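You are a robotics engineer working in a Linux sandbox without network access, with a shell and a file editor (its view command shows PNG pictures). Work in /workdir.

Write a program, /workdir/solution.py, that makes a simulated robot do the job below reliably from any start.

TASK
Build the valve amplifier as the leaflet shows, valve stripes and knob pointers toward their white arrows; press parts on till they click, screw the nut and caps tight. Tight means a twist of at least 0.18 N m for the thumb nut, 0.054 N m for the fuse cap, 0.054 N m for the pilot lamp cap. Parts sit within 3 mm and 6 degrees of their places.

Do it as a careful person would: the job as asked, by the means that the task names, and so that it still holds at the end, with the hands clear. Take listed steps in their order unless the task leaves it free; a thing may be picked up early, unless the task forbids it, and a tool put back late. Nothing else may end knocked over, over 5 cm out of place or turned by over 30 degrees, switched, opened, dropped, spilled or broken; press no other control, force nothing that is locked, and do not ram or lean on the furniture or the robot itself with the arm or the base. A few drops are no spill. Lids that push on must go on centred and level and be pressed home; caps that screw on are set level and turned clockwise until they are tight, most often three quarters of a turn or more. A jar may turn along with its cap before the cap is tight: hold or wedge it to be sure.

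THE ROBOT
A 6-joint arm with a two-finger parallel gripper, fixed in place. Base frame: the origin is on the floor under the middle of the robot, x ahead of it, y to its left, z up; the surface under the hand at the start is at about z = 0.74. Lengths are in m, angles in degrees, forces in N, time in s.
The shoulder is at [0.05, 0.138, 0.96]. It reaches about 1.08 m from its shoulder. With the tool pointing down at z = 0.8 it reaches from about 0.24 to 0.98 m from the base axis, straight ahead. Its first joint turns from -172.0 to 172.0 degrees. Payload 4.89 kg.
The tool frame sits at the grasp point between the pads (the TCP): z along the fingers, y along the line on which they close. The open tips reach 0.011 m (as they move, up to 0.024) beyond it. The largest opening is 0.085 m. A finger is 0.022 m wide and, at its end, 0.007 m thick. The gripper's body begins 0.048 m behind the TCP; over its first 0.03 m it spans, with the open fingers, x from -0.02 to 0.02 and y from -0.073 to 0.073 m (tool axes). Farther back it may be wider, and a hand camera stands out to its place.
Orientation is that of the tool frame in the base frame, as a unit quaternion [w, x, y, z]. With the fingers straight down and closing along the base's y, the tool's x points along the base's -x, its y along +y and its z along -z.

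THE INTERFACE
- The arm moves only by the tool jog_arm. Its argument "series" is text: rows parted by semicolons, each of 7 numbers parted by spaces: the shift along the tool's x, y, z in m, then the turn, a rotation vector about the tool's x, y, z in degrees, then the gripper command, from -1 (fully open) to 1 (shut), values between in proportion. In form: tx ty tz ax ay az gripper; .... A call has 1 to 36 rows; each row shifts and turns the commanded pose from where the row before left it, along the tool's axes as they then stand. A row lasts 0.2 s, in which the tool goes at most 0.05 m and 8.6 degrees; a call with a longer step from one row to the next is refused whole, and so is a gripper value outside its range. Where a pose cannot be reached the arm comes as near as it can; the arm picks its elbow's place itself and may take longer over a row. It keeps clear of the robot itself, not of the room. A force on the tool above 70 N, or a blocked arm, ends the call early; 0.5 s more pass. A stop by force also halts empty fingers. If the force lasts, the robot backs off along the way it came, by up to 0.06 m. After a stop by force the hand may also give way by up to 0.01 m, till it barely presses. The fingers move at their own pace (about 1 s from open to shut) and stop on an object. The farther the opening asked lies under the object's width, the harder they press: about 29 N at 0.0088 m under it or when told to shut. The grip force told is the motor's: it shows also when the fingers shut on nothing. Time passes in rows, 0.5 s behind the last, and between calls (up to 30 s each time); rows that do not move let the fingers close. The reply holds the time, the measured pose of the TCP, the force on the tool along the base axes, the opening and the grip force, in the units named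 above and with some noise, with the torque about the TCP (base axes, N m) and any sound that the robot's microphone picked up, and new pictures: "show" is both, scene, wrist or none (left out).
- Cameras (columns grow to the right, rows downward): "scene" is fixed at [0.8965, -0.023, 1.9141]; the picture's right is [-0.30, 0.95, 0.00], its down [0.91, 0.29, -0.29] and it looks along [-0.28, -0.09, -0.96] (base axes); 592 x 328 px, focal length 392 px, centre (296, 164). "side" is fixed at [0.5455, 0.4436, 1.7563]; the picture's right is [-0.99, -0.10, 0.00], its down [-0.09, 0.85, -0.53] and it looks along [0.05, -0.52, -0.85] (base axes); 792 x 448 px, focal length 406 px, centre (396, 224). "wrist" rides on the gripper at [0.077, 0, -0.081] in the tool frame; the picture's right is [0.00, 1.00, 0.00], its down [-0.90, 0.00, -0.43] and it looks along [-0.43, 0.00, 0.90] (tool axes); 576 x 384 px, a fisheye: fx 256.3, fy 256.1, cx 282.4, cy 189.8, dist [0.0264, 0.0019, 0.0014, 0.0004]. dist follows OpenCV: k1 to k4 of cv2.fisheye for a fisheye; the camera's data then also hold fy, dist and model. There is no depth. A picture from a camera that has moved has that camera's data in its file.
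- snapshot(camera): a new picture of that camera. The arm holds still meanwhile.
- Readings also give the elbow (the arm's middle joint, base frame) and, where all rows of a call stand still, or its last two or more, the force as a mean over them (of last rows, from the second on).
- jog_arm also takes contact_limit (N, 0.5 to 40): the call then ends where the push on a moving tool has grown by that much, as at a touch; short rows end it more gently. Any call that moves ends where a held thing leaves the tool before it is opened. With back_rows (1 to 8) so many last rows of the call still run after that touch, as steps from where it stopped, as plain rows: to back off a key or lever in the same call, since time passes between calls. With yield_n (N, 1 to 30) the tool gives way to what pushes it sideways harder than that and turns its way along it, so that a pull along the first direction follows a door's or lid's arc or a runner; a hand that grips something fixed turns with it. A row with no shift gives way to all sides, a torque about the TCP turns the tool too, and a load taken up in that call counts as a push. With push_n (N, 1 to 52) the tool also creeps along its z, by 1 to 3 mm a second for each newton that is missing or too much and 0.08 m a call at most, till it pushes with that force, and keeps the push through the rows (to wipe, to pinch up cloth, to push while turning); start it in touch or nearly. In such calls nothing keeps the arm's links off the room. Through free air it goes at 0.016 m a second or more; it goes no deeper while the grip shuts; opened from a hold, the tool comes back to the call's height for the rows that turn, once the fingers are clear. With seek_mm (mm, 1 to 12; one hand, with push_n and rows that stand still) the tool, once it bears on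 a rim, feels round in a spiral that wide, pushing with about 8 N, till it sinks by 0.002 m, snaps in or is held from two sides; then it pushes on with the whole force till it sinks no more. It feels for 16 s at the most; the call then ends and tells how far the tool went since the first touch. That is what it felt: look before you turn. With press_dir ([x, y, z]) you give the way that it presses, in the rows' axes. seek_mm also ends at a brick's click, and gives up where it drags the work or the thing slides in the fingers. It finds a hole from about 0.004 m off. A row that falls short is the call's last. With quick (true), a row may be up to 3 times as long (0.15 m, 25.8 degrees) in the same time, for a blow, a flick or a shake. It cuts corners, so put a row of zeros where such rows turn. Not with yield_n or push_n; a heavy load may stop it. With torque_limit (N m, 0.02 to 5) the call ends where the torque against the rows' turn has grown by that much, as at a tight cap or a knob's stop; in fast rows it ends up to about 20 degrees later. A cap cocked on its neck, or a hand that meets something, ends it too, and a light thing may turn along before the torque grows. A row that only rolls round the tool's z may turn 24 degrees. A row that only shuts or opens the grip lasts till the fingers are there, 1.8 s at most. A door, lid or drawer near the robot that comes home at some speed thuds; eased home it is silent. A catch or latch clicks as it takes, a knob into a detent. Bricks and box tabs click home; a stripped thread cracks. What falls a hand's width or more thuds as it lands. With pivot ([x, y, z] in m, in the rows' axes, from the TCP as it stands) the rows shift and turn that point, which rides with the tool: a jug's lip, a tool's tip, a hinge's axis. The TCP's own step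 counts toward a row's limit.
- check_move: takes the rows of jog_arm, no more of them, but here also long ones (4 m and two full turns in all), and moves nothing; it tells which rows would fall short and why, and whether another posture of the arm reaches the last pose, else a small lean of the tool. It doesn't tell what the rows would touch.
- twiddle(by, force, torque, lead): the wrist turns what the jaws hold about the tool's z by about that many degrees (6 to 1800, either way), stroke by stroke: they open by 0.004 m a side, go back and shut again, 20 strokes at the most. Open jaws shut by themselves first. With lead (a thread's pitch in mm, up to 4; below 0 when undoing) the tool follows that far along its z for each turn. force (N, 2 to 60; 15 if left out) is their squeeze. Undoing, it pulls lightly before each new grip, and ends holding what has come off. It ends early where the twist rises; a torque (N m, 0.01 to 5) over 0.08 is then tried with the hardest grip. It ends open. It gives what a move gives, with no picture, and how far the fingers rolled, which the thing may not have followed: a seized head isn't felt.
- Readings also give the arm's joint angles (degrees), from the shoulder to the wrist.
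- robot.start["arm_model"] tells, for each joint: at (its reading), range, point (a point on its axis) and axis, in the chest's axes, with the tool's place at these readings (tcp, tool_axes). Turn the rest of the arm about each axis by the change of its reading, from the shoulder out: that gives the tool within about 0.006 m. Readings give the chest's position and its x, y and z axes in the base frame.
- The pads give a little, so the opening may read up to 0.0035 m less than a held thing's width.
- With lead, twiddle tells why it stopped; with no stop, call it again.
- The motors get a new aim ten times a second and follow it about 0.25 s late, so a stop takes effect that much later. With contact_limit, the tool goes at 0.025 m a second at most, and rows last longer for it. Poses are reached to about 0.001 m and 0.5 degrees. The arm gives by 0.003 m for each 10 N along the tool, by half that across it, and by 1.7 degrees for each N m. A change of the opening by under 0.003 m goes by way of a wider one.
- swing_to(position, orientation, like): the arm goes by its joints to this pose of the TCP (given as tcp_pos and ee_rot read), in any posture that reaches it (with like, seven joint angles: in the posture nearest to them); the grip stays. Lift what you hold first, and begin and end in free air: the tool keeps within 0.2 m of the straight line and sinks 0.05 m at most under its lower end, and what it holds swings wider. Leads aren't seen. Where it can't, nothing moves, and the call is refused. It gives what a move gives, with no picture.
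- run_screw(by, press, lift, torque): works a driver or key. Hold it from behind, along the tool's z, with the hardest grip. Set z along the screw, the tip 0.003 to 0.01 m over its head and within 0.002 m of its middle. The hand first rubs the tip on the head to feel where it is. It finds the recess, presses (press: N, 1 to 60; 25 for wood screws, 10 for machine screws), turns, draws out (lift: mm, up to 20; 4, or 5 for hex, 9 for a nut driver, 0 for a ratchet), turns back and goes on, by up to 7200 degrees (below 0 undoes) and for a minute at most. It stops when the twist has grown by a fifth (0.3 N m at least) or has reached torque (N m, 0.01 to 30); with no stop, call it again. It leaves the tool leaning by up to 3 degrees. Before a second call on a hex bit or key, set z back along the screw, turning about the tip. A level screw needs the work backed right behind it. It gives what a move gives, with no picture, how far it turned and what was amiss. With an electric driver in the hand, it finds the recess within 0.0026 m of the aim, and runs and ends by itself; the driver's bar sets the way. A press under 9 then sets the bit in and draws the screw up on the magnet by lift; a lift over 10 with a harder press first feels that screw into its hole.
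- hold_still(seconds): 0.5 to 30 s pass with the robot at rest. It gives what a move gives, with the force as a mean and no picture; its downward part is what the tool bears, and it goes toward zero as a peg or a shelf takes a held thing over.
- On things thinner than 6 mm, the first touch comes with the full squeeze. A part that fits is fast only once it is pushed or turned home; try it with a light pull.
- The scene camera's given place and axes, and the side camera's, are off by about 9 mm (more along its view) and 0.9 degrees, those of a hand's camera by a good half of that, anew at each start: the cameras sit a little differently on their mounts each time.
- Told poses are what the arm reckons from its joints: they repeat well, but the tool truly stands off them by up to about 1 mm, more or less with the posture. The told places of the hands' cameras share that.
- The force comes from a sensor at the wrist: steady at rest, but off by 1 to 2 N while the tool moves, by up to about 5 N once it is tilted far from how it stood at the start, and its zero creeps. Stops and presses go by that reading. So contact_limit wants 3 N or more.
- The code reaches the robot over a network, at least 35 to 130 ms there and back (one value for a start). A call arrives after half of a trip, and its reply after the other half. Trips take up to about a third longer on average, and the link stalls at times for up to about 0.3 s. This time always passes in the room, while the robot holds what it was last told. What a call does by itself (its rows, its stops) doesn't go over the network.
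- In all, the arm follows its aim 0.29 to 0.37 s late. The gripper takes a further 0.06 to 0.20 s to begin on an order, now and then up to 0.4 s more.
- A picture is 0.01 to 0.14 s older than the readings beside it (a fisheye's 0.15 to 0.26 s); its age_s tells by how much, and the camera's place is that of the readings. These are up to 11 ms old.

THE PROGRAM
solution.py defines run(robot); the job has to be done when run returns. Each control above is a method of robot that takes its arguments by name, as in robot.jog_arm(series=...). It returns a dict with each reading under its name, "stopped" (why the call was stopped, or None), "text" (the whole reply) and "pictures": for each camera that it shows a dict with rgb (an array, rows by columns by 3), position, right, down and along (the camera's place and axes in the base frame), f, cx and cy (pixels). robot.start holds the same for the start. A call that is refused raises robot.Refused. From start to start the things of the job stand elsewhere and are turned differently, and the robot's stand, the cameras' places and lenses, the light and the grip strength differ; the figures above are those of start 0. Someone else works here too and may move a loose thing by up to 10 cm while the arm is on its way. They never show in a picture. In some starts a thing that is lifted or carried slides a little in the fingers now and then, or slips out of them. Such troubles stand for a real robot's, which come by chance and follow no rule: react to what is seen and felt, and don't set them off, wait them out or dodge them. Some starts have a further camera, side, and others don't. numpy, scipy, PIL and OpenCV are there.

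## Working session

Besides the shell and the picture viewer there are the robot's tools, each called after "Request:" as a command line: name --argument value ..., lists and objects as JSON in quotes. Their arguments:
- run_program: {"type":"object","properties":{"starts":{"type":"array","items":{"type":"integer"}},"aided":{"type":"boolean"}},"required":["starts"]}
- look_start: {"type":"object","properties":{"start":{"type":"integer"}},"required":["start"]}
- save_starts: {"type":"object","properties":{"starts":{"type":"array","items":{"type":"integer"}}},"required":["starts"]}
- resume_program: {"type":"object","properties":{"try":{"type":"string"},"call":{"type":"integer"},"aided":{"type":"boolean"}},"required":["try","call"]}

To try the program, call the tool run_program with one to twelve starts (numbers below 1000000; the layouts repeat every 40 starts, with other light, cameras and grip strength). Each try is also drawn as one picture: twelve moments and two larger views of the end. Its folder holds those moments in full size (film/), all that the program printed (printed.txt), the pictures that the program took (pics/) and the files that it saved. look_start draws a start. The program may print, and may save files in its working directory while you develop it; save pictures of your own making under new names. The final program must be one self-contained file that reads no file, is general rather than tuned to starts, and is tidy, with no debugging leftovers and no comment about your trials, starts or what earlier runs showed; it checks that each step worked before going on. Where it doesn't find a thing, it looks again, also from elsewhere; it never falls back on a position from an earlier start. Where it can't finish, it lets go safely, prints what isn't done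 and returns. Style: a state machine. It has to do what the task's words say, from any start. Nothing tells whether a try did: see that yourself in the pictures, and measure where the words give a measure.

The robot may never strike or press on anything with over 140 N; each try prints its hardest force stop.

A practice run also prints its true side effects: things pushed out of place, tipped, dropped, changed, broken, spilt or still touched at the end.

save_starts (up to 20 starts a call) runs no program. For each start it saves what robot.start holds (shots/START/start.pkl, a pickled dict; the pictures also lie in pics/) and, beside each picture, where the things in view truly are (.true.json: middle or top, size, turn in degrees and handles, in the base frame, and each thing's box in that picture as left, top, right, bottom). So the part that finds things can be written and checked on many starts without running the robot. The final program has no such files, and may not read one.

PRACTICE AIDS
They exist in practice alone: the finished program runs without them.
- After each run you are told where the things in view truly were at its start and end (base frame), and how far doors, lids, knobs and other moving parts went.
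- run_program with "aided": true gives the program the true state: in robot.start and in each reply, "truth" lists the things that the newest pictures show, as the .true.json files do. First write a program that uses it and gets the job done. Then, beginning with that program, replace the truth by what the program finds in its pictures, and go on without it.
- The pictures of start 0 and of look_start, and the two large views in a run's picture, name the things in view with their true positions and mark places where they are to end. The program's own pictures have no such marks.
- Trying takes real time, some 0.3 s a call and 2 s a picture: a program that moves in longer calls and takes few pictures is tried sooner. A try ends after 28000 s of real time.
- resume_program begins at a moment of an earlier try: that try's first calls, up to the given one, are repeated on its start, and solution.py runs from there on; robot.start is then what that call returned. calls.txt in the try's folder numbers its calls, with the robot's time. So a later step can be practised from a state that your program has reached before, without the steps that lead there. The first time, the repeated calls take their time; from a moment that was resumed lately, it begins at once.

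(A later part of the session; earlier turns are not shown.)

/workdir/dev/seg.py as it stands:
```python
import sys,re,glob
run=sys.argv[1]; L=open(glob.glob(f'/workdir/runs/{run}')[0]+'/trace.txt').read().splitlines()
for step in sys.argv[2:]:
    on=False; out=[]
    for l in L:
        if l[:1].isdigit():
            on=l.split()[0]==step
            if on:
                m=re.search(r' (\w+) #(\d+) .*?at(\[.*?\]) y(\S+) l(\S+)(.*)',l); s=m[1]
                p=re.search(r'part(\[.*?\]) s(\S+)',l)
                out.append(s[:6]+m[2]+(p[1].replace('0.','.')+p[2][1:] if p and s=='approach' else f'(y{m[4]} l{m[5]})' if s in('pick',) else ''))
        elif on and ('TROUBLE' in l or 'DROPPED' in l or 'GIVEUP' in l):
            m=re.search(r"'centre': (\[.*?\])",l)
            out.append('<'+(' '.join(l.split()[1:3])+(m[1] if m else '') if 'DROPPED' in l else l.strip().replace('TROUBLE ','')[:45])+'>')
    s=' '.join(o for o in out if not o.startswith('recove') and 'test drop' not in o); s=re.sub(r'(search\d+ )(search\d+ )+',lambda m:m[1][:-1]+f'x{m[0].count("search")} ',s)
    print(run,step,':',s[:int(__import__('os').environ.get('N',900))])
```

Request:
run_program --starts '[59,64,66,75,67,70]' --aided true

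```text
start 59: the program ran to its end; ended at 1138 s after 508 calls; force stops 0; side effects: none; picture: runs/035_start59/film.png
truly, at the start (base frame, m): amplifier chassis middle [0.533, -0.057, 0.793], turned 29.0 degrees; ring transformer middle [0.662, -0.279, 0.755], turned -80.0 degrees; clamping washer middle [0.581, 0.279, 0.773], turned -88.0 degrees; fuse middle [0.583, 0.216, 0.768], turned -88.0 degrees; rectifier valve middle [0.579, 0.343, 0.802], turned -68.0 degrees; power valve middle [0.649, 0.282, 0.794], turned -103.0 degrees; power valve middle [0.647, 0.346, 0.794], turned -58.0 degrees; small valve middle [0.653, 0.154, 0.783], turned -113.0 degrees; small valve middle [0.585, 0.152, 0.783], turned -78.0 degrees; valve shield middle [0.669, -0.415, 0.772], turned 2.0 degrees; valve shield middle [0.512, -0.479, 0.772], turned -126.0 degrees; can capacitor middle [0.595, -0.345, 0.765], turned 177.0 degrees; can capacitor middle [0.559, -0.56, 0.765], turned 174.0 degrees; red knob middle [0.823, -0.333, 0.75], turned -100.0 degrees; cream knob middle [0.769, -0.195, 0.75], turned -24.0 degrees; cream knob middle [0.532, -0.252, 0.75], turned 84.0 degrees
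truly, at the end (base frame, m): amplifier chassis middle [0.533, -0.057, 0.793], turned 29.0 degrees; ring transformer middle [0.404, -0.06, 0.812], turned -92.0 degrees; clamping washer middle [0.404, -0.06, 0.828], turned -41.0 degrees; fuse middle [0.583, 0.216, 0.768], turned -88.0 degrees; rectifier valve middle [0.579, 0.343, 0.802], turned -68.0 degrees; power valve middle [0.649, 0.282, 0.794], turned -103.0 degrees; power valve middle [0.647, 0.346, 0.794], turned -58.0 degrees; small valve middle [0.643, 0.001, 0.821], turned 28.0 degrees; small valve middle [0.583, -0.032, 0.821], turned 28.0 degrees; valve shield middle [0.643, 0.001, 0.829], turned 3.0 degrees; valve shield middle [0.583, -0.032, 0.829], turned -139.0 degrees; can capacitor middle [0.475, -0.093, 0.821], turned 92.0 degrees; can capacitor middle [0.527, -0.062, 0.821], turned 145.0 degrees; red knob middle [0.517, -0.143, 0.81], turned 30.0 degrees; cream knob middle [0.622, -0.085, 0.81], turned 28.0 degrees; cream knob middle [0.57, -0.114, 0.81], turned 28.0 degrees
5tran:4z73 ok, 7thum:? ok, 8lamp:? ok, 9fuse:? ok, 10red :0z10 ok, 11crea:0z10 ok, 12crea:0z10 ok, 13blac:? ok, 14capa:0z82 ok, 15capa:90z15 ok, 18shie:0z32 ok, 19shie:90z20 ok
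left 0 []

start 64: the program ran to its end; ended at 1561 s after 670 calls; force stops 0; side effects: none; picture: runs/035_start64/film.png
truly, at the start (base frame, m): amplifier chassis middle [0.589, -0.2, 0.793], turned -9.0 degrees; ring transformer middle [0.779, -0.382, 0.755], turned 55.0 degrees; clamping washer middle [0.593, 0.109, 0.773], turned -94.0 degrees; fuse middle [0.588, 0.045, 0.768], turned -94.0 degrees; rectifier valve middle [0.598, 0.173, 0.802], turned -74.0 degrees; power valve middle [0.661, 0.104, 0.794], turned -109.0 degrees; power valve middle [0.666, 0.168, 0.794], turned -64.0 degrees; small valve middle [0.651, -0.024, 0.783], turned -119.0 degrees; small valve middle [0.583, -0.019, 0.783], turned -84.0 degrees; valve shield middle [0.909, -0.529, 0.772], turned 47.0 degrees; valve shield middle [0.785, -0.592, 0.772], turned 148.0 degrees; can capacitor middle [0.718, -0.574, 0.765], turned -14.0 degrees; can capacitor middle [0.575, -0.392, 0.765], turned 37.0 degrees; red knob middle [0.572, -0.513, 0.75], turned 39.0 degrees; cream knob middle [0.695, -0.689, 0.75], turned 77.0 degrees; cream knob middle [0.778, -0.506, 0.75], turned -59.0 degrees
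truly, at the end (base frame, m): amplifier chassis middle [0.588, -0.199, 0.793], turned -9.0 degrees; ring transformer middle [0.484, -0.123, 0.812], turned 139.0 degrees; clamping washer middle [0.484, -0.123, 0.828], turned -76.0 degrees; fuse middle [0.588, 0.045, 0.768], turned -94.0 degrees; rectifier valve middle [0.598, 0.173, 0.802], turned -74.0 degrees; power valve middle [0.661, 0.104, 0.794], turned -109.0 degrees; power valve middle [0.666, 0.168, 0.794], turned -64.0 degrees; small valve middle [0.71, -0.221, 0.821], turned -9.0 degrees; small valve middle [0.643, -0.21, 0.821], turned -10.0 degrees; valve shield middle [0.71, -0.221, 0.829], turned 53.0 degrees; valve shield middle [0.643, -0.21, 0.829], turned -162.0 degrees; can capacitor middle [0.58, -0.2, 0.821], turned -60.0 degrees; can capacitor middle [0.52, -0.192, 0.821], turned -29.0 degrees; red knob middle [0.523, -0.258, 0.81], turned -8.0 degrees; cream knob middle [0.641, -0.277, 0.81], turned -10.0 degrees; cream knob middle [0.582, -0.267, 0.81], turned -9.0 degrees
5tran:0z83 ok, 7thum:? ok, 8lamp:? ok, 9fuse:? ok, 10red :0z71 ok, 11crea:180z10 ok, 12crea:95z12 ok, 13blac:? FAIL, 14capa:0z82 ok, 15capa:0z82 ok, 18shie:90z20 ok, 19shie:? ok
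left 0 []

start 66: the program ran to its end; ended at 2404 s after 964 calls; force stops 0; side effects: none; picture: runs/035_start66/film.png
truly, at the start (base frame, m): amplifier chassis middle [0.732, -0.055, 0.793], turned -90.0 degrees; ring transformer middle [0.642, -0.464, 0.755], turned 157.0 degrees; clamping washer middle [0.598, 0.312, 0.773], turned -112.0 degrees; rectifier valve middle [0.622, 0.371, 0.802], turned -92.0 degrees; power valve middle [0.661, 0.286, 0.794], turned -127.0 degrees; power valve middle [0.685, 0.345, 0.794], turned -82.0 degrees; small valve middle [0.612, 0.167, 0.783], turned -137.0 degrees; small valve middle [0.55, 0.193, 0.783], turned -102.0 degrees; valve shield middle [0.66, -0.377, 0.772], turned 150.0 degrees; valve shield middle [0.725, -0.485, 0.772], turned 117.0 degrees; can capacitor middle [0.566, -0.113, 0.765], turned -149.0 degrees; can capacitor middle [0.809, -0.544, 0.765], turned 166.0 degrees; red knob middle [0.667, -0.293, 0.75], turned 5.0 degrees; cream knob middle [0.487, -0.478, 0.75], turned -85.0 degrees; cream knob middle [0.77, -0.297, 0.75], turned 147.0 degrees; black knob middle [0.565, -0.343, 0.75], turned 22.0 degrees
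truly, at the end (base frame, m): 
5tran:0z15 ok, 7thum:? ok, 8lamp:? ok, 9fuse:? ok, 10red :29z77 ok, 11crea:95z12 ok, 12crea:17z77 ok, 13blac:0z10 ok, 14capa:101z76 ok, 15capa:90z15 ok, 18shie:90z20 ok, 19shie:90z20 FAIL
left 0 []

start 75: the program ran to its end; ended at 1289 s after 563 calls; force stops 0; side effects: va can on the floor; picture: runs/035_start75/film.png
truly, at the start (base frame, m): amplifier chassis middle [0.713, -0.115, 0.793], turned -91.0 degrees; ring transformer middle [0.748, -0.353, 0.755], turned -93.0 degrees; clamping washer middle [0.564, 0.252, 0.773], turned -123.0 degrees; fuse middle [0.529, 0.199, 0.768], turned -123.0 degrees; rectifier valve middle [0.599, 0.306, 0.802], turned -103.0 degrees; power valve middle [0.621, 0.216, 0.794], turned -138.0 degrees; power valve middle [0.656, 0.269, 0.794], turned -93.0 degrees; small valve middle [0.552, 0.108, 0.783], turned -148.0 degrees; small valve middle [0.495, 0.145, 0.783], turned -113.0 degrees; valve shield middle [0.609, -0.501, 0.772], turned -102.0 degrees; valve shield middle [0.576, -0.395, 0.772], turned -150.0 degrees; can capacitor middle [0.428, -0.387, 0.765], turned -4.0 degrees; can capacitor middle [0.466, -0.558, 0.765], turned -56.0 degrees; red knob middle [0.564, -0.149, 0.75], turned 133.0 degrees; cream knob middle [0.528, -0.208, 0.75], turned 90.0 degrees; cream knob middle [0.64, -0.354, 0.75], turned -24.0 degrees
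truly, at the end (base frame, m): amplifier chassis middle [0.712, -0.115, 0.793], turned -91.0 degrees; ring transformer middle [0.773, 0.0, 0.812], turned -67.0 degrees; clamping washer middle [0.772, -0.001, 0.828], turned -134.0 degrees; fuse middle [0.529, 0.199, 0.768], turned -123.0 degrees; rectifier valve middle [0.599, 0.306, 0.802], turned -103.0 degrees; power valve middle [0.621, 0.216, 0.794], turned -138.0 degrees; power valve middle [0.656, 0.27, 0.794], turned -93.0 degrees; small valve middle [0.709, -0.239, 0.821], turned -90.0 degrees; small valve middle [0.71, -0.171, 0.821], turned -91.0 degrees; valve shield middle [0.709, -0.239, 0.829], turned -105.0 degrees; valve shield middle [0.71, -0.171, 0.829], turned 67.0 degrees; can capacitor middle [0.709, -0.047, 0.821], turned 94.0 degrees; can capacitor middle [0.031, -0.512, 0.025], turned 129.0 degrees; red knob middle [0.645, -0.059, 0.81], turned -90.0 degrees; cream knob middle [0.644, -0.119, 0.81], turned -91.0 degrees; cream knob middle [0.643, -0.179, 0.81], turned -90.0 degrees
5tran:0z72 ok, 7thum:? ok, 8lamp:? ok, 9fuse:? ok, 10red :0z10 ok, 11crea:95z12 ok, 12crea:0z10 ok, 13blac:? ok, 14capa:90z15 ok, 15capa:180z-715 FAIL, 18shie:90z20 ok, 19shie:? ok
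left 0 []

start 67: the program ran to its end; ended at 1603 s after 639 calls; force stops 0; side effects: none; picture: runs/035_start67/film.png
truly, at the start (base frame, m): amplifier chassis middle [0.712, -0.061, 0.793], turned -175.0 degrees; ring transformer middle [0.793, -0.241, 0.755], turned 16.0 degrees; clamping washer middle [0.586, 0.289, 0.773], turned -79.0 degrees; fuse middle [0.598, 0.226, 0.768], turned -79.0 degrees; rectifier valve middle [0.574, 0.352, 0.802], turned -59.0 degrees; power valve middle [0.653, 0.302, 0.794], turned -94.0 degrees; power valve middle [0.64, 0.365, 0.794], turned -49.0 degrees; small valve middle [0.678, 0.177, 0.783], turned -104.0 degrees; small valve middle [0.611, 0.164, 0.783], turned -69.0 degrees; valve shield middle [0.716, -0.53, 0.772], turned -62.0 degrees; valve shield middle [0.71, -0.242, 0.772], turned -23.0 degrees; can capacitor middle [0.834, -0.405, 0.765], turned 51.0 degrees; can capacitor middle [0.479, -0.238, 0.765], turned 88.0 degrees; red knob middle [0.873, -0.227, 0.75], turned 113.0 degrees; cream knob middle [0.534, -0.374, 0.75], turned 180.0 degrees; cream knob middle [0.867, -0.292, 0.75], turned 30.0 degrees
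truly, at the end (base frame, m): amplifier chassis middle [0.711, -0.06, 0.793], turned -175.0 degrees; ring transformer middle [0.831, -0.107, 0.812], turned 60.0 degrees; clamping washer middle [0.831, -0.107, 0.828], turned -126.0 degrees; fuse middle [0.598, 0.226, 0.768], turned -79.0 degrees; rectifier valve middle [0.574, 0.352, 0.802], turned -59.0 degrees; power valve middle [0.653, 0.302, 0.794], turned -94.0 degrees; power valve middle [0.64, 0.365, 0.794], turned -49.0 degrees; small valve middle [0.587, -0.069, 0.821], turned -174.0 degrees; small valve middle [0.655, -0.063, 0.821], turned -175.0 degrees; valve shield middle [0.575, -0.26, 0.772], turned -173.0 degrees; valve shield middle [0.655, -0.063, 0.829], turned -87.0 degrees; can capacitor middle [0.719, -0.057, 0.821], turned -95.0 degrees; can capacitor middle [0.778, -0.05, 0.821], turned 84.0 degrees; red knob middle [0.76, 0.013, 0.81], turned -174.0 degrees; cream knob middle [0.7, 0.007, 0.81], turned -174.0 degrees; cream knob middle [0.64, 0.002, 0.81], turned -175.0 degrees
5tran:0z72 ok, 7thum:? ok, 8lamp:? ok, 9fuse:? ok, 10red :0z10 ok, 11crea:0z66 ok, 12crea:0z10 ok, 13blac:? ok, 14capa:0z25 ok, 15capa:90z15 ok, 18shie:90z20 ok, 19shie:0z32 FAIL
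left 0 []

start 70: the program ran to its end; ended at 1626 s after 694 calls; force stops 0; side effects: none; picture: runs/035_start70/film.png
truly, at the start (base frame, m): amplifier chassis middle [0.613, -0.135, 0.793], turned -90.0 degrees; ring transformer middle [0.647, -0.348, 0.755], turned -84.0 degrees; clamping washer middle [0.496, 0.189, 0.773], turned -60.0 degrees; fuse middle [0.528, 0.134, 0.768], turned -60.0 degrees; rectifier valve middle [0.463, 0.244, 0.802], turned -40.0 degrees; power valve middle [0.554, 0.223, 0.794], turned -75.0 degrees; power valve middle [0.522, 0.278, 0.794], turned -30.0 degrees; small valve middle [0.619, 0.113, 0.783], turned -85.0 degrees; small valve middle [0.561, 0.078, 0.783], turned -50.0 degrees; valve shield middle [0.492, -0.485, 0.772], turned 164.0 degrees; valve shield middle [0.807, -0.604, 0.772], turned 177.0 degrees; can capacitor middle [0.822, -0.478, 0.765], turned 163.0 degrees; can capacitor middle [0.739, -0.346, 0.765], turned -143.0 degrees; red knob middle [0.482, -0.38, 0.75], turned -167.0 degrees; cream knob middle [0.564, -0.399, 0.75], turned -126.0 degrees; cream knob middle [0.572, -0.454, 0.75], turned -114.0 degrees
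truly, at the end (base frame, m): amplifier chassis middle [0.612, -0.135, 0.793], turned -90.0 degrees; ring transformer middle [0.67, -0.02, 0.812], turned -40.0 degrees; clamping washer middle [0.669, -0.02, 0.828], turned -60.0 degrees; fuse middle [0.528, 0.134, 0.768], turned -60.0 degrees; rectifier valve middle [0.463, 0.244, 0.802], turned -40.0 degrees; power valve middle [0.554, 0.223, 0.794], turned -75.0 degrees; power valve middle [0.522, 0.278, 0.794], turned -30.0 degrees; small valve middle [0.611, -0.259, 0.821], turned -88.0 degrees; small valve middle [0.61, -0.191, 0.821], turned -89.0 degrees; valve shield middle [0.544, -0.33, 0.778], turned 171.0 degrees; valve shield middle [0.61, -0.191, 0.829], turned 160.0 degrees; can capacitor middle [0.61, -0.127, 0.821], turned 95.0 degrees; can capacitor middle [0.608, -0.067, 0.821], turned 90.0 degrees; red knob middle [0.544, -0.08, 0.81], turned -90.0 degrees; cream knob middle [0.544, -0.14, 0.81], turned -91.0 degrees; cream knob middle [0.544, -0.2, 0.81], turned -90.0 degrees
5tran:0z15 ok, 7thum:? ok, 8lamp:? ok, 9fuse:? ok, 10red :9z68 ok, 11crea:0z71 ok, 12crea:0z10 ok, 13blac:0z10 FAIL, 14capa:90z15 ok, 15capa:90z15 ok, 18shie:37z38 ok, 19nodrop FAIL
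left 0 []
```

```bash
cd /workdir && ls && wc -l src/*.py && cat build.sh && ls runs | tail -20
```

```text
__pycache__
base.py
build.sh
cal0.py
cal1.py
chassis_views.pkl
d0.npy
dev
geo.py
geo2.py
geo3.py
pics
runs
shots
solution.py
src
start0
t1.py
util.py
v
  107 src/a_base.py
  134 src/b_things.py
  133 src/c_view.py
  178 src/d_fit.py
  196 src/e_find.py
  102 src/k_kin.py
  285 src/l_world.py
   83 src/m_arm.py
  203 src/n_plan.py
  563 src/p_job.py
 1984 total
#!/bin/sh
cd /workdir; if [ "$1" = final ]; then cat src/*.py > solution.py; else cat src/*.py dev/trace.py > solution.py; fi; python3 -m py_compile solution.py
032_start72
032_start73
032_start75
032_start76
033_start57
033_start61
033_start72
033_start73
034_start59
034_start64
034_start66
034_start73
034_start75
034_start76
035_start59
035_start64
035_start66
035_start67
035_start70
035_start75
```

```bash
cd /workdir && cat src/p_job.py
```

```text
# ---------------------------------------------------------------- the job

def slides(kind):
    """How a part may have moved in the fingers, each way with the gain in fit that it takes to believe it.

    It hardly moves, it sinks, it swings between the pads, or, if it has a round belly, it rolls.
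    """
    depth = min(kind.height - kind.tips * MM, 0.024)
    ways = [(0.0, dict(x=0.002, y=0.001)), (0.1, dict(x=0.002, y=0.001, z=depth)),
            (0.16, dict(x=0.012, z=0.012, lean=10)), (0.14, dict(x=0.004, y=0.008, lean=4, roll=9))]
    return ways if kind is RECTIFIER else ways[:3]


class Job:
    """The state machine. Each state is a method that gives the state to follow."""

    def __init__(self, robot):
        self.arm, self.camera, self.world = Arm(robot), Camera(), World()
        self.todo, self.faults = list(STEPS), []
        self.views, self.doubtful = [], []
        self.part = self.grasp = None
        self.held = None      # the held part's pose from the tool
        self.width = 0.0      # what the fingers measured when they shut on it
        self.spin = 0.0       # the heading of its mark from the tool
        self.turned = 0.0     # how far it has been screwed on
        self.fallen = set()   # the kinds of which one may have fallen over
        self.failed = []      # the grips that were blocked in this step
        self.empty = []       # the places where the part was sought in vain in this step
        self.tries = Counter()

    def run(self):
        state = self.survey
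        while state:
            try:
                state = state()
            except Trouble as trouble:
                print(f"{state.__name__}: {trouble}")
                state = self.report if state == self.finish else self.recover

    @property
    def step(self):
        return self.todo[0]

    def attempt(self, what, limit):
        """Counts a try at something in this step, and tells whether it is still allowed."""
        self.tries[what] += 1
        return self.tries[what] <= limit

    # ------------------------------------------------------------ moving and looking

    def look(self):
        return View(self.arm.picture(), self.camera, self.arm.pose, self.arm.width)

    def route_to(self, goal):
        width, load = self.arm.opening, np.zeros((0, 3))
        if self.held:
            kind = self.part.kind
            shell = np.vstack([circle(kind.radius, UP * z, 10) for z in np.linspace(0, kind.height, 3)])
            width, load = self.width, self.held.to_world(shell)
        return plan_route(self.world, self.arm.pose, unwound(goal), width, load)

    def travel(self, goal):
        corners = self.route_to(goal)
        if corners is None:
            raise Trouble("there is no free way")
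        poses = []
        for start, end in zip(corners, corners[1:]):
            if not close(start, end, 0.002, 1):
                poses += between(start, end, 0.03 if self.held else 0.045) + [end]
        if not self.arm.follow(poses or corners[-1:]):
            raise Trouble(f"the arm did not get there ({self.arm.reply['stopped']})")

    def rise(self, height, **options):
        if not self.arm.move(self.arm.pose.raised(height), step=0.012, **options):
            raise Trouble(f"the hand did not come up ({self.arm.reply['stopped']})")

    def feel_down(self, depth, step=0.002):
        """Lowers the tool until it meets something. Tells whether it went all the way."""
        return self.arm.move(self.arm.pose.raised(-depth), step=step, contact_limit=6)

    def let_go(self):
        self.held = None
        self.arm.grip(self.width + RELEASE)

    # ------------------------------------------------------------ getting to know the table

    def survey(self):
        """Looks over the table from high up, each time from other places, keeping off the walls seen so far."""
        self.arm.opening = FULL_OPENING
        self.arm.move(self.arm.pose.at_height(1.15))
        self.world, self.views = World(), []
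        aside = (0, -8, 8)[self.tries["recover"] % 3]
        for azimuth, lean in np.array([(-8, 0), (-40, 0), (-40, -30), (-8, -30), (24, -30), (24, 0)]) + (aside, 0):
            pose = Pose(along(azimuth) * (0.6 if lean else 0.5) + UP * 1.15, azimuth, lean)
            if self.views and self.world.room(pose, FULL_OPENING) < 0.01:
                continue
            self.arm.move(unwound(pose))
            self.views.append(self.look())
            if len(self.views) == 1:
                balance(self.camera, self.views[0])
            if len(self.views) <= 2:
                self.world.table, self.world.table_half = find_table(self.views)
        self.read_furniture()
        return self.calibrate

    def read_furniture(self):
        world, plan = self.world, Plan(self.views)
        world.table, world.table_half = find_table(self.views)
        on_table = world.inside_table(plan.points) > 0.04
        world.chassis = world.chassis or find_chassis(plan)
        world.rack = find_rack(plan, on_table)
        world.leaflet = world.chassis and find_leaflet(self.views, world.chassis, on_table)
        if not (world.chassis and world.rack and world.leaflet):
            raise Trouble("the chassis, the rack or the leaflet does not show")

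    def calibrate(self):
        """Learns how the camera sits on the hand, from views of the chassis on all sides."""
        chassis = self.world.chassis
        views = [view for view in self.views if spacing(view.at, chassis.at) < 0.6]
        base = base_angle(chassis.at)
        for height, turns in ((0.98, (135, 45, -45, -135)), (0.885, (-135, -45, 45, 135))):
            for yaw in base + np.array(turns):
                poses = (Pose(chassis.at + along(yaw) * shift, yaw).at_height(height) for shift in (0.03, 0.0, -0.04))
                pose = next((pose for pose in poses if self.world.room(pose, FULL_OPENING) > 0.02), None)
                if pose and self.route_to(pose):
                    self.travel(pose)
                    views.append(self.look())
        self.world.chassis, miss = calibrate(views, self.camera, chassis)
        if miss > 0.4:
            raise Trouble("the views of the chassis do not agree")
        self.camera.doubt = 3
        return self.take_stock

    def take_stock(self):
        self.read_furniture()
        world = self.world
        world.parts = [Part(kind, world.in_rack(slot), "rack", 1.0) for kind, slot in RACK_SLOTS]
        self.doubtful = refresh(self.views, world, (0.62, -0.25), (0.55, 0.7))
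        world.map_table(Plan(self.views))
        self.views = []
        return self.choose

    # ------------------------------------------------------------ fetching a part

    def choose(self):
        """Picks the part for the next step, the likeliest and nearest of its kind."""
        if not self.todo:
            return self.finish
        self.world.sort_twins()
        parts = [part for part in self.world.parts if part.kind is self.step.kind and part.place in ("loose", "rack")]
        if not parts or self.part and self.part.place == "lost" and self.tries["search"] < 6:
            return self.search
        if self.part not in parts:
            self.part = max(parts, key=lambda part: (min(part.score, 0.5), -np.hypot(*part.pose.at[:2])))
        return self.approach

    def search(self):
        """Looks for a missing part: where something like it showed, where it last was, then all over the table."""
        if not self.attempt("search", 40):
            return self.finish
        kind, count, world = self.step.kind, self.tries["search"] - 1, self.world
        hints = [part.pose.at for part in self.doubtful if part.kind.colour == kind.colour and part.score > 0.24]
        last = self.part.pose if self.part and self.part.kind.colour == kind.colour else world.chassis
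        points = search_points(world, [last.at] if kind in self.fallen else hints[:4], last.at_height(TABLE).at)
        if count >= len(points):
            self.fallen.add(kind)
        point = points[count % len(points)]
        pose = vantage(world, point, (0.0, 70.0, -70.0)[count % 3])
        if pose is None:
            return self.search
        self.arm.opening = FULL_OPENING
        self.travel(pose)
        if kind in self.fallen:
            self.spot_fallen(self.look(), point)
        else:
            refresh([self.look()], world, point[:2], (0.25, 0.25))
        return self.choose

    def spot_fallen(self, view, point):
        """Takes note of the step's part if it shows in this view; it may have pushed another from its place."""
        world, moved = self.world, displaced(view, self.world)
        if found := find_lost(view, world.without(*moved), self.step, point, self.empty):
            pushed = list(filter(found.overlaps, moved))
            self.part, world.parts = found, world.without(*pushed).parts + [found]
            if pushed:
                refresh([view], world, found.pose.at[:2], (0.16, 0.16))

    def approach(self):
        """Goes over the part and looks at it and at what stands round it."""
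        if not self.attempt("approach", 32):
            return self.finish
        part, arm = self.part, self.arm
        grasp = plan_grasp(self.world, part, self.step, arm.pose, self.failed)
        if grasp is None:
            return self.make_room
        self.hover(grasp)
        if not (self.inspect_racked if part.place == "rack" else self.inspect_loose)(self.look()):
            return self.choose
        self.grasp = plan_grasp(self.world, part, self.step, arm.pose, self.failed)
        if self.grasp is None:
            return self.make_room
        if not close(above(self.grasp.pose, part), arm.pose, 0.012, 30):
            if self.attempt("look again", 3):
                return self.approach
            self.hover(self.grasp)
        return self.pick

    def hover(self, grasp):
        self.arm.opening = max(grasp.opening, 0.04)
        try:
            self.travel(above(grasp.pose, self.part))
        except Trouble:
            self.failed.append(grasp.pose)
            raise

    def make_room(self):
        """Turns to a part that stands in the way of the chosen one, so that it is moved aside first."""
        other = next(in_the_way(self.world, self.part, self.step, self.arm.pose), None)
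        if other is None:
            self.failed = []
            if self.part.place == "loose":
                self.world.forget(self.part)
            raise Trouble(f"there is no room to grip the {self.part.kind.name}")
        self.part = other
        return self.approach

    def inspect_loose(self, view):
        """Measures the chosen part from close by. Tells whether it is there and is the right one."""
        part, world, wanted = self.part, self.world, self.part.kind
        unsteady = part.fallen or part.kind not in LOOSE
        if not unsteady:
            refresh([view], world, part.pose.at[:2], (0.16, 0.16))
        for cap, knob in TWINS:
            if part.kind in (cap, knob) and not part.pose.lean:
                pose = examine([view], world, knob, part.pose, x=0.008, y=0.008).pose
                part.contrast = read_mark(view, knob, pose)[1]
        world.sort_twins()
        if unsteady:
            seen = find_near(view, world, part)
        else:
            seen = examine([view], world, part.kind, Pose(part.pose.at), x=0.008, y=0.008)
            seen = seen if seen.score > 0.33 else None
        if seen is None or part not in world.parts:
            world.forget(part)
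            self.empty += [part.point(0.5)] * part.fallen
            return False
        facing, part.pose, part.score = part.pose.yaw, seen.pose, seen.score
        if part.kind.mark and not part.pose.lean:
            yaw, part.contrast = read_mark(view, part.kind, part.pose)
            legible = part.contrast > LEGIBLE[part.kind.mark]
            part.pose = replace(part.pose, yaw=yaw if legible else facing + 110.0)
            if not legible and part.kind is wanted:
                part.fallen = True
                return False
        return part.kind is wanted

    def inspect_racked(self, view):
        part, world = self.part, self.world
        rack, score = align([view], RACK_OUTLINE, world.rack, x=0.004, y=0.004, yaw=1.5)
        if score < 0.35:
            self.find_again("rack")
            return False
        world.carry_along("rack", rack)
        pose, score = align([view], part_outline(part.kind), Pose(part.pose.at), x=0.002, y=0.002, pull=0.05)
        if score > 0.4:
            part.pose = replace(pose, yaw=part.pose.yaw)
        if part.kind.mark:
            yaw, contrast = read_mark(view, part.kind, pose)
            if contrast > LEGIBLE[part.kind.mark]:
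                part.pose = replace(pose, yaw=yaw)
        return True

    def find_again(self, place):
        """Looks from higher up for the chassis or the rack, which is not where it was."""
        point = getattr(self.world, place).at
        for side in (0.0, 60.0, -60.0):
            pose = vantage(self.world, point, side)
            if pose is None:
                continue
            self.travel(pose.at_height(1.1))
            view = self.look()
            plan = Plan([view], point[:2], (0.32, 0.32))
            if place == "rack":
                found = find_rack(plan, self.world.inside_table(plan.points) > 0.04)
            elif found := find_chassis(plan):
                found = relocate(view, found, found.at) or found
            if found:
                return self.world.carry_along(place, found)
        raise Trouble(f"the {place} does not show")

    def close_on(self, grasp):
        """Lowers the fingers round the part and shuts them."""
        part, arm = self.part, self.arm
        arm.opening = grasp.opening
        arm.settle(above(grasp.pose, part))
        self.feel_down(arm.pose.at[2] - grasp.pose.at[2], step=0.005)
        if arm.pose.at[2] > grasp.pose.at[2] + 0.003:
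            self.failed.append(grasp.pose)
            raise Trouble("the fingers met something on the way down")
        most = breadth(part, grasp.pose)
        least = 0.8 * min(part.kind.width * MM, part.kind.height) if grasp.tilt else most
        arm.grip(least - SQUEEZE)
        if not least - 0.0025 < arm.width < most + 0.0025:
            if part.kind is LAMP_CAP and not grasp.tilt and abs(arm.width - RED_KNOB.width * MM) < 0.0015:
                part.contrast = np.inf   # its width tells that it is the knob
            elif not self.attempt("miss", 1):
                self.empty.append(part.point(0.5))
                self.lose()
            raise Trouble(f"the fingers did not close on the {part.kind.name}")
        tool = arm.pose
        self.held = Pose(tool.to_local(part.pose.at) * [1, 0, 1], 0.0, grasp.tilt - tool.lean)
        self.width, self.spin, part.place = arm.width, part.pose.yaw - tool.yaw, "hand"

    def same_grip(self, tolerance=0.0025):
        return abs(self.arm.width - self.width) < tolerance

    def lose(self):
        """Gives the part up as fallen, somewhere near the hand."""
        self.world.forget(self.part)
        self.fallen.add(self.part.kind)
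        self.held, self.part.pose, self.part.place = None, self.arm.pose, "lost"
        self.tries["search"] = 0

    def pick(self):
        self.tries["look again"] = 0
        self.close_on(self.grasp)
        self.rise(0.03, contact_limit=20)
        return self.aim if self.grasp.direct else self.set_down

    def resting_places(self):
        """Poses in which to leave the held part on a bare patch of the table, the best first."""
        world, yaw = self.world, self.arm.pose.yaw
        radius = np.hypot(*world.bare[:, :2].T)
        spots = world.bare[(radius > 0.42) & (radius < 0.78) & world.in_work_area(world.bare)]
        cost = spacing(spots, self.arm.pose.at) + 5 * ramp(world.gap(spots + UP * 0.005), 0.085, 0.03) \
            + ramp(world.wall_gap(spots), 0.2, 0.1) + ramp(world.inside_table(spots), 0.1, 0.05)
        return [self.part.kind.resting(spot, yaw + turn, self.grasp.righted)
                for spot in spots[np.argsort(cost)][:600:10] for turn in sorted(steps(180.0, 45.0), key=abs)]

    def set_down(self):
        """Leaves the part where it can be gripped afresh, and righted if it still lies."""
        part, world = self.part, self.world
        for place in self.resting_places():
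            tool = off_floor(unwound(holding(self.held, place)), self.width, TABLE + 0.002)
            after = Part(part.kind, Pose(place.at, place.yaw + 180.0 * (place.lean < 0), abs(place.lean)))
            if after.pose.lean <= STEEP:
                after.pose = Pose(place.at, place.yaw + self.spin).at_height(TABLE)
            if world.room(tool, self.width + RELEASE) > 0.01 and self.route_to(tool.raised(0.08)) \
                    and (not after.pose.lean or any(righting_grips(world, after, tool))):
                break
        else:
            raise Trouble("there is no free place for it")
        self.travel(tool.raised(0.08))
        self.arm.settle(tool.raised(0.04), contact_limit=6)
        self.feel_down(0.06, step=0.003)
        self.let_go()
        part.pose, part.place = after.pose, "loose"
        self.rise(0.05)
        return self.choose

    # ------------------------------------------------------------ fitting it

    @property
    def foot_height(self):
        """Of the held part, in millimetres above the plate."""
        return (self.arm.pose.to_world(self.held.at)[2] - self.world.chassis.at[2]) / MM

    @property
    def on_fitting(self):
        """Whether the held part has been started on its fitting."""
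        over = spacing(self.arm.pose.at, seat_point(self.world, self.step)) < 0.015
        return over and self.foot_height < self.step.entry + 5

    def tool_for(self, height, yaw):
        """The tool's pose that has the held part over its place. A mark decides the yaw."""
        step = self.step
        if step.kind.mark:
            yaw += wrap(self.world.chassis.yaw + step.facing - self.spin - yaw)
        return holding(self.held, Pose(seat_point(self.world, step, height), yaw))

    def measure_held(self, view, far):
        """Finds how the part sits in the fingers now; `far` if it may have slid a long way."""
        kind, tool = self.part.kind, view.tool
        if not self.arm.laden:
            raise Trouble(f"the {kind.name} is no longer in the fingers")
        self.width = self.arm.width
        if kind in (BULB, FUSE):
            return
        expected, fits = Pose(tool.to_world(self.held.at), *tool.angles + self.held.angles), []
        for margin, spans in slides(kind)[:None if far else 1]:
            pose, score = align([view], part_outline(kind), expected, **spans, pull=0.03)
            yaw, contrast = read_mark(view, kind, pose) if kind.mark else (tool.yaw, 1.0)
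            fits.append((score - margin + 0.3 * min(contrast, 0.7), pose, score, yaw, contrast))
        _, pose, score, yaw, contrast = max(fits, key=lambda fit: fit[0])
        if score < 0.22 or contrast < LEGIBLE[kind.mark]:
            raise Trouble(f"the {kind.name} does not show well in the fingers")
        self.held, self.spin = Pose(tool.to_local(pose.at), *pose.angles - tool.angles), yaw - tool.yaw

    def aim(self):
        """Holds the part just over its place, and measures both in one picture."""
        if not self.attempt("aim", 12):
            return self.finish
        step, world, arm = self.step, self.world, self.arm
        if not self.same_grip(0.0015):
            self.measure_held(self.look(), far=True)
        yaws = [arm.pose.yaw] if step.kind.mark else arm.pose.yaw + steps(180.0, 15.0)
        costs = [placing_cost(world, step, tool) + abs(unwound(tool).yaw - arm.pose.yaw) / 150
                 for tool in (self.tool_for(step.seat, yaw) for yaw in yaws)]
        if min(costs) == np.inf:
            return self.set_down
        self.travel(self.tool_for(max(step.entry + 14, 26), yaws[np.argmin(costs)]))
        view = self.look()
        self.measure_held(view, far=True)
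        if chassis := relocate(view, world.chassis, seat_point(world, step)):
            world.carry_along("chassis", chassis)
        elif self.attempt("find the chassis", 1 + self.tries["withdraw"]):
            self.find_again("chassis")
            return self.aim
        goal = self.tool_for(self.foot_height, arm.pose.yaw)
        return self.insert if close(goal, arm.pose, 0.005, 8) else self.aim

    def insert(self):
        """Lowers the part on to its seat, and feels round for the way in if it sticks."""
        step, arm = self.step, self.arm
        arm.sounds.clear()
        arm.settle(self.tool_for(step.entry + 5, arm.pose.yaw), contact_limit=6)
        if step.kind.mark:
            self.feel_down((self.foot_height - step.seat - 6) * MM)
            self.true_up()
        for seek in (0, 3, 5, None):
            self.feel_down((self.foot_height - step.seat + 4) * MM)
            if not self.same_grip():
                raise Trouble(f"the {step.kind.name} is not in the fingers as it was")
            if self.foot_height < step.seat + 2.5 - 1.5 * min(step.kind.tips, 0):
                return {"click": self.press, "screw": self.screw}.get(step.fastening, self.release)
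            if seek:
                arm.send([[0] * 6] * 3, push_n=8, seek_mm=seek)
        return self.withdraw

    def true_up(self):
        """Turns the part, started on its fitting, till its mark points at the arrow."""
        for _ in range(3):
            self.measure_held(self.look(), far=False)
            error = wrap(self.world.chassis.yaw + self.step.facing - self.spin - self.arm.pose.yaw)
            if abs(error) > 0.7:
                self.arm.move(replace(self.arm.pose, yaw=self.arm.pose.yaw + error))
            if abs(error) < 2.5:
                return
        raise Trouble("its mark does not come to the arrow")

    def press(self):
        """Pushes the part home, a little harder each time, till it clicks."""
        start = self.arm.pose
        for depth in (0.004, 0.008):
            pushed = start.raised(-depth)
            self.arm.follow([*between(start, pushed, 0.0015), pushed, pushed, *between(pushed, start, 0.003)])
            if any("snap" in sound for sound in self.arm.sounds):
                return self.release
        return self.withdraw

    def screw(self):
        """Turns the part till it is tight. If that comes far too soon it is cocked, and is undone."""
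        step, arm = self.step, self.arm
        thread = 360.0 * step.travel / step.pitch
        for margin in (0.06,) * (1 + int(thread / 1000)) + (0.04, 0.025):
            arm.call("twiddle", by=1080, force=15, torque=step.torque + margin, lead=step.pitch)
            arm.opening = arm.width
            self.turned += abs(arm.reply.get("fingers rolled", 0.0))
            if "torque asked" in (arm.reply["stopped"] or ""):
                if self.turned > 0.5 * thread:
                    return self.release
                arm.call("twiddle", by=-self.turned - 180.0, force=15, lead=-step.pitch)
                self.turned = 0.0
                break
        arm.grip(step.kind.width * MM - SQUEEZE)
        return self.withdraw

    def withdraw(self):
        """Lifts the part off for a new try. One that is on its seat and holds against a light pull is fast."""
        if not self.attempt("withdraw", 5):
            return self.finish
        step, height = self.step, self.foot_height
        if self.arm.move(self.arm.pose.raised((step.entry + 8 - height) * MM), step=0.002, contact_limit=8):
            return self.set_down if self.tries["withdraw"] == 2 and step.kind not in FIDDLY else self.aim
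        if not self.arm.laden:
            raise Trouble(f"the {step.kind.name} stayed behind")
        if step.fastening == "click" and self.foot_height < step.seat + 3:
            return self.release
        return self.screw if step.fastening == "screw" else self.withdraw

    def release(self):
        part, step = self.part, self.step
        self.let_go()
        part.pose = Pose(seat_point(self.world, step, step.seat - step.travel), self.world.chassis.yaw + step.facing)
        part.place = "chassis"
        self.rise(max(part.kind.height - part.kind.tips * MM + 0.012, 0.035))
        return self.check

    def check(self):
        """Looks whether the part sits where it should; if it doesn't seem to, the fingers have to tell."""
        part, view = self.part, self.look()
        self.world.carry_along("chassis", relocate(view, self.world.chassis, part.pose.at) or self.world.chassis)
        expected = Pose(part.pose.at, view.tool.yaw)
        pose, score = align([view], part_outline(part.kind), expected, y=0.001, z=0.008, pull=0.03)
        if (score < 0.3 or pose.at[2] > part.pose.at[2] + 0.0025) and self.attempt("regrip", 2):
            return self.regrip
        if part.kind.mark and abs(error := wrap(read_mark(view, part.kind, pose)[0] - part.pose.yaw)) > 6:
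            self.faults.append(f"the {part.kind.name} has clicked in {error:.0f} degrees off its arrow")
        if part.fallen:
            self.fallen.discard(part.kind)
        self.todo.pop(0)
        self.tries.clear()
        self.part, self.turned, self.failed, self.empty = None, 0.0, [], []
        return self.choose

    def regrip(self):
        """Takes hold of the part in its place again, to fasten it or to fit it anew."""
        part = self.part
        self.grasp = Grasp(grip_pose(part.kind, part.pose.raised(-min(part.kind.tips * MM, 0)).at, self.arm.pose.yaw),
                           self.width + RELEASE)
        self.close_on(self.grasp)
        return self.screw if self.step.fastening == "screw" else self.withdraw

    # ------------------------------------------------------------ trouble, and the end

    def recover(self):
        """Goes on with the part if the fingers still have it, and otherwise looks for it again."""
        arm, part = self.arm, self.part
        if not self.attempt("recover", 10):
            return self.finish
        if not self.world.parts:
            return self.survey
        if self.held and arm.laden:
            if self.on_fitting:
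                return self.withdraw
            keep = self.grasp.direct and (self.tries["recover"] % 2 or part.kind in FIDDLY)
            return self.aim if keep else self.set_down
        if part and part.place in ("hand", "chassis"):
            self.lose()
        arm.grip(max(arm.opening, arm.width + 0.008))
        arm.move(lifted(arm.pose, 0.9), step=0.012)
        return self.choose

    def finish(self):
        """Leaves a part that is still in the fingers at rest, and takes the hand clear."""
        if self.held and not self.on_fitting:
            with suppress(Trouble):
                self.set_down()
        if self.held:
            self.feel_down(self.arm.pose.at[2] - TABLE, step=0.004)
            self.let_go()
        self.arm.move(lifted(self.arm.pose, 1.05), step=0.02)
        return self.report

    def report(self):
        for fault in self.faults + [f"the {step.kind.name} is not fitted" for step in self.todo]:
            print(f"not done: {fault}")


def run(robot):
    Job(robot).run()
```

```bash
cd /workdir && N=1500 python3 dev/seg.py 035_start67 19; echo; N=1500 python3 dev/seg.py 035_start66 19; echo;  N=1500 python3 dev/seg.py 035_start64 13; echo; N=1500 python3 dev/seg.py 035_start70 13
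```

```text
035_start67 19 : approa495[.716 -.528 .740].57 pick497(y-141 l0) aim501 <19shie:0z32 {'name':[0.643, -0.272, 0.772]> search506x2 approa510[.643 -.271 .740].66 pick512(y56 l-0) aim516 <the part has slipped out of the fingers> search518 approa520[.552 -.232 .760].29 pick522(y25 l-30) set_do526 approa533[.544 -.269 .760].43 pick535(y17 l45) set_do541 approa548[.589 -.260 .740].50 pick550(y16 l-0) aim554 insert556 withdr563 aim564 insert566 withdr573 set_do574 approa579[.590 -.260 .740].48 pick581(y-48 l-0) aim586 insert588 withdr596 aim597 insert599 withdr608 aim609 insert611 withdr619 aim620 insert622 withdr631 finish631 <GIVEUP>

035_start66 19 : approa842[.725 -.486 .740].58 pick844(y-45 l0) aim849 <19shie:90z20 {'name':[0.77, -0.383, 0.76]> search854 approa856[.802 -.381 .760].28 pick858(y1 l-45) set_do862 approa868[.640 -.350 .740].30 pick870(y16 l-0) aim876 insert878 withdr887 aim888 aim890 insert892 withdr901 set_do902 approa909[.615 -.305 .740].63 pick911(y39 l0) aim915 insert917 withdr924 aim925 insert927 withdr935 aim936 insert938 withdr947 aim948 insert950 withdr957 finish957 <GIVEUP>

035_start64 13 : approa407[.470 -.569 .740].57 pick409(y-143 l0) aim414 <13blac:? None> search419x4 approa427[.663 -.319 .754].27 approa429[.798 -.559 .740].52 approa431[.766 -.649 .740].46 search433x4 approa442[.677 -.315 .754].27 search444x5 finish452 <GIVEUP>

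035_start70 13 : approa403[.488 -.531 .740].60 approa405[.663 -.496 .740].52 pick407(y-110 l-0) aim413 <13blac:0z10 {'name':[0.571, -0.312, 0.75]> search418x13 finish440 <GIVEUP>
```

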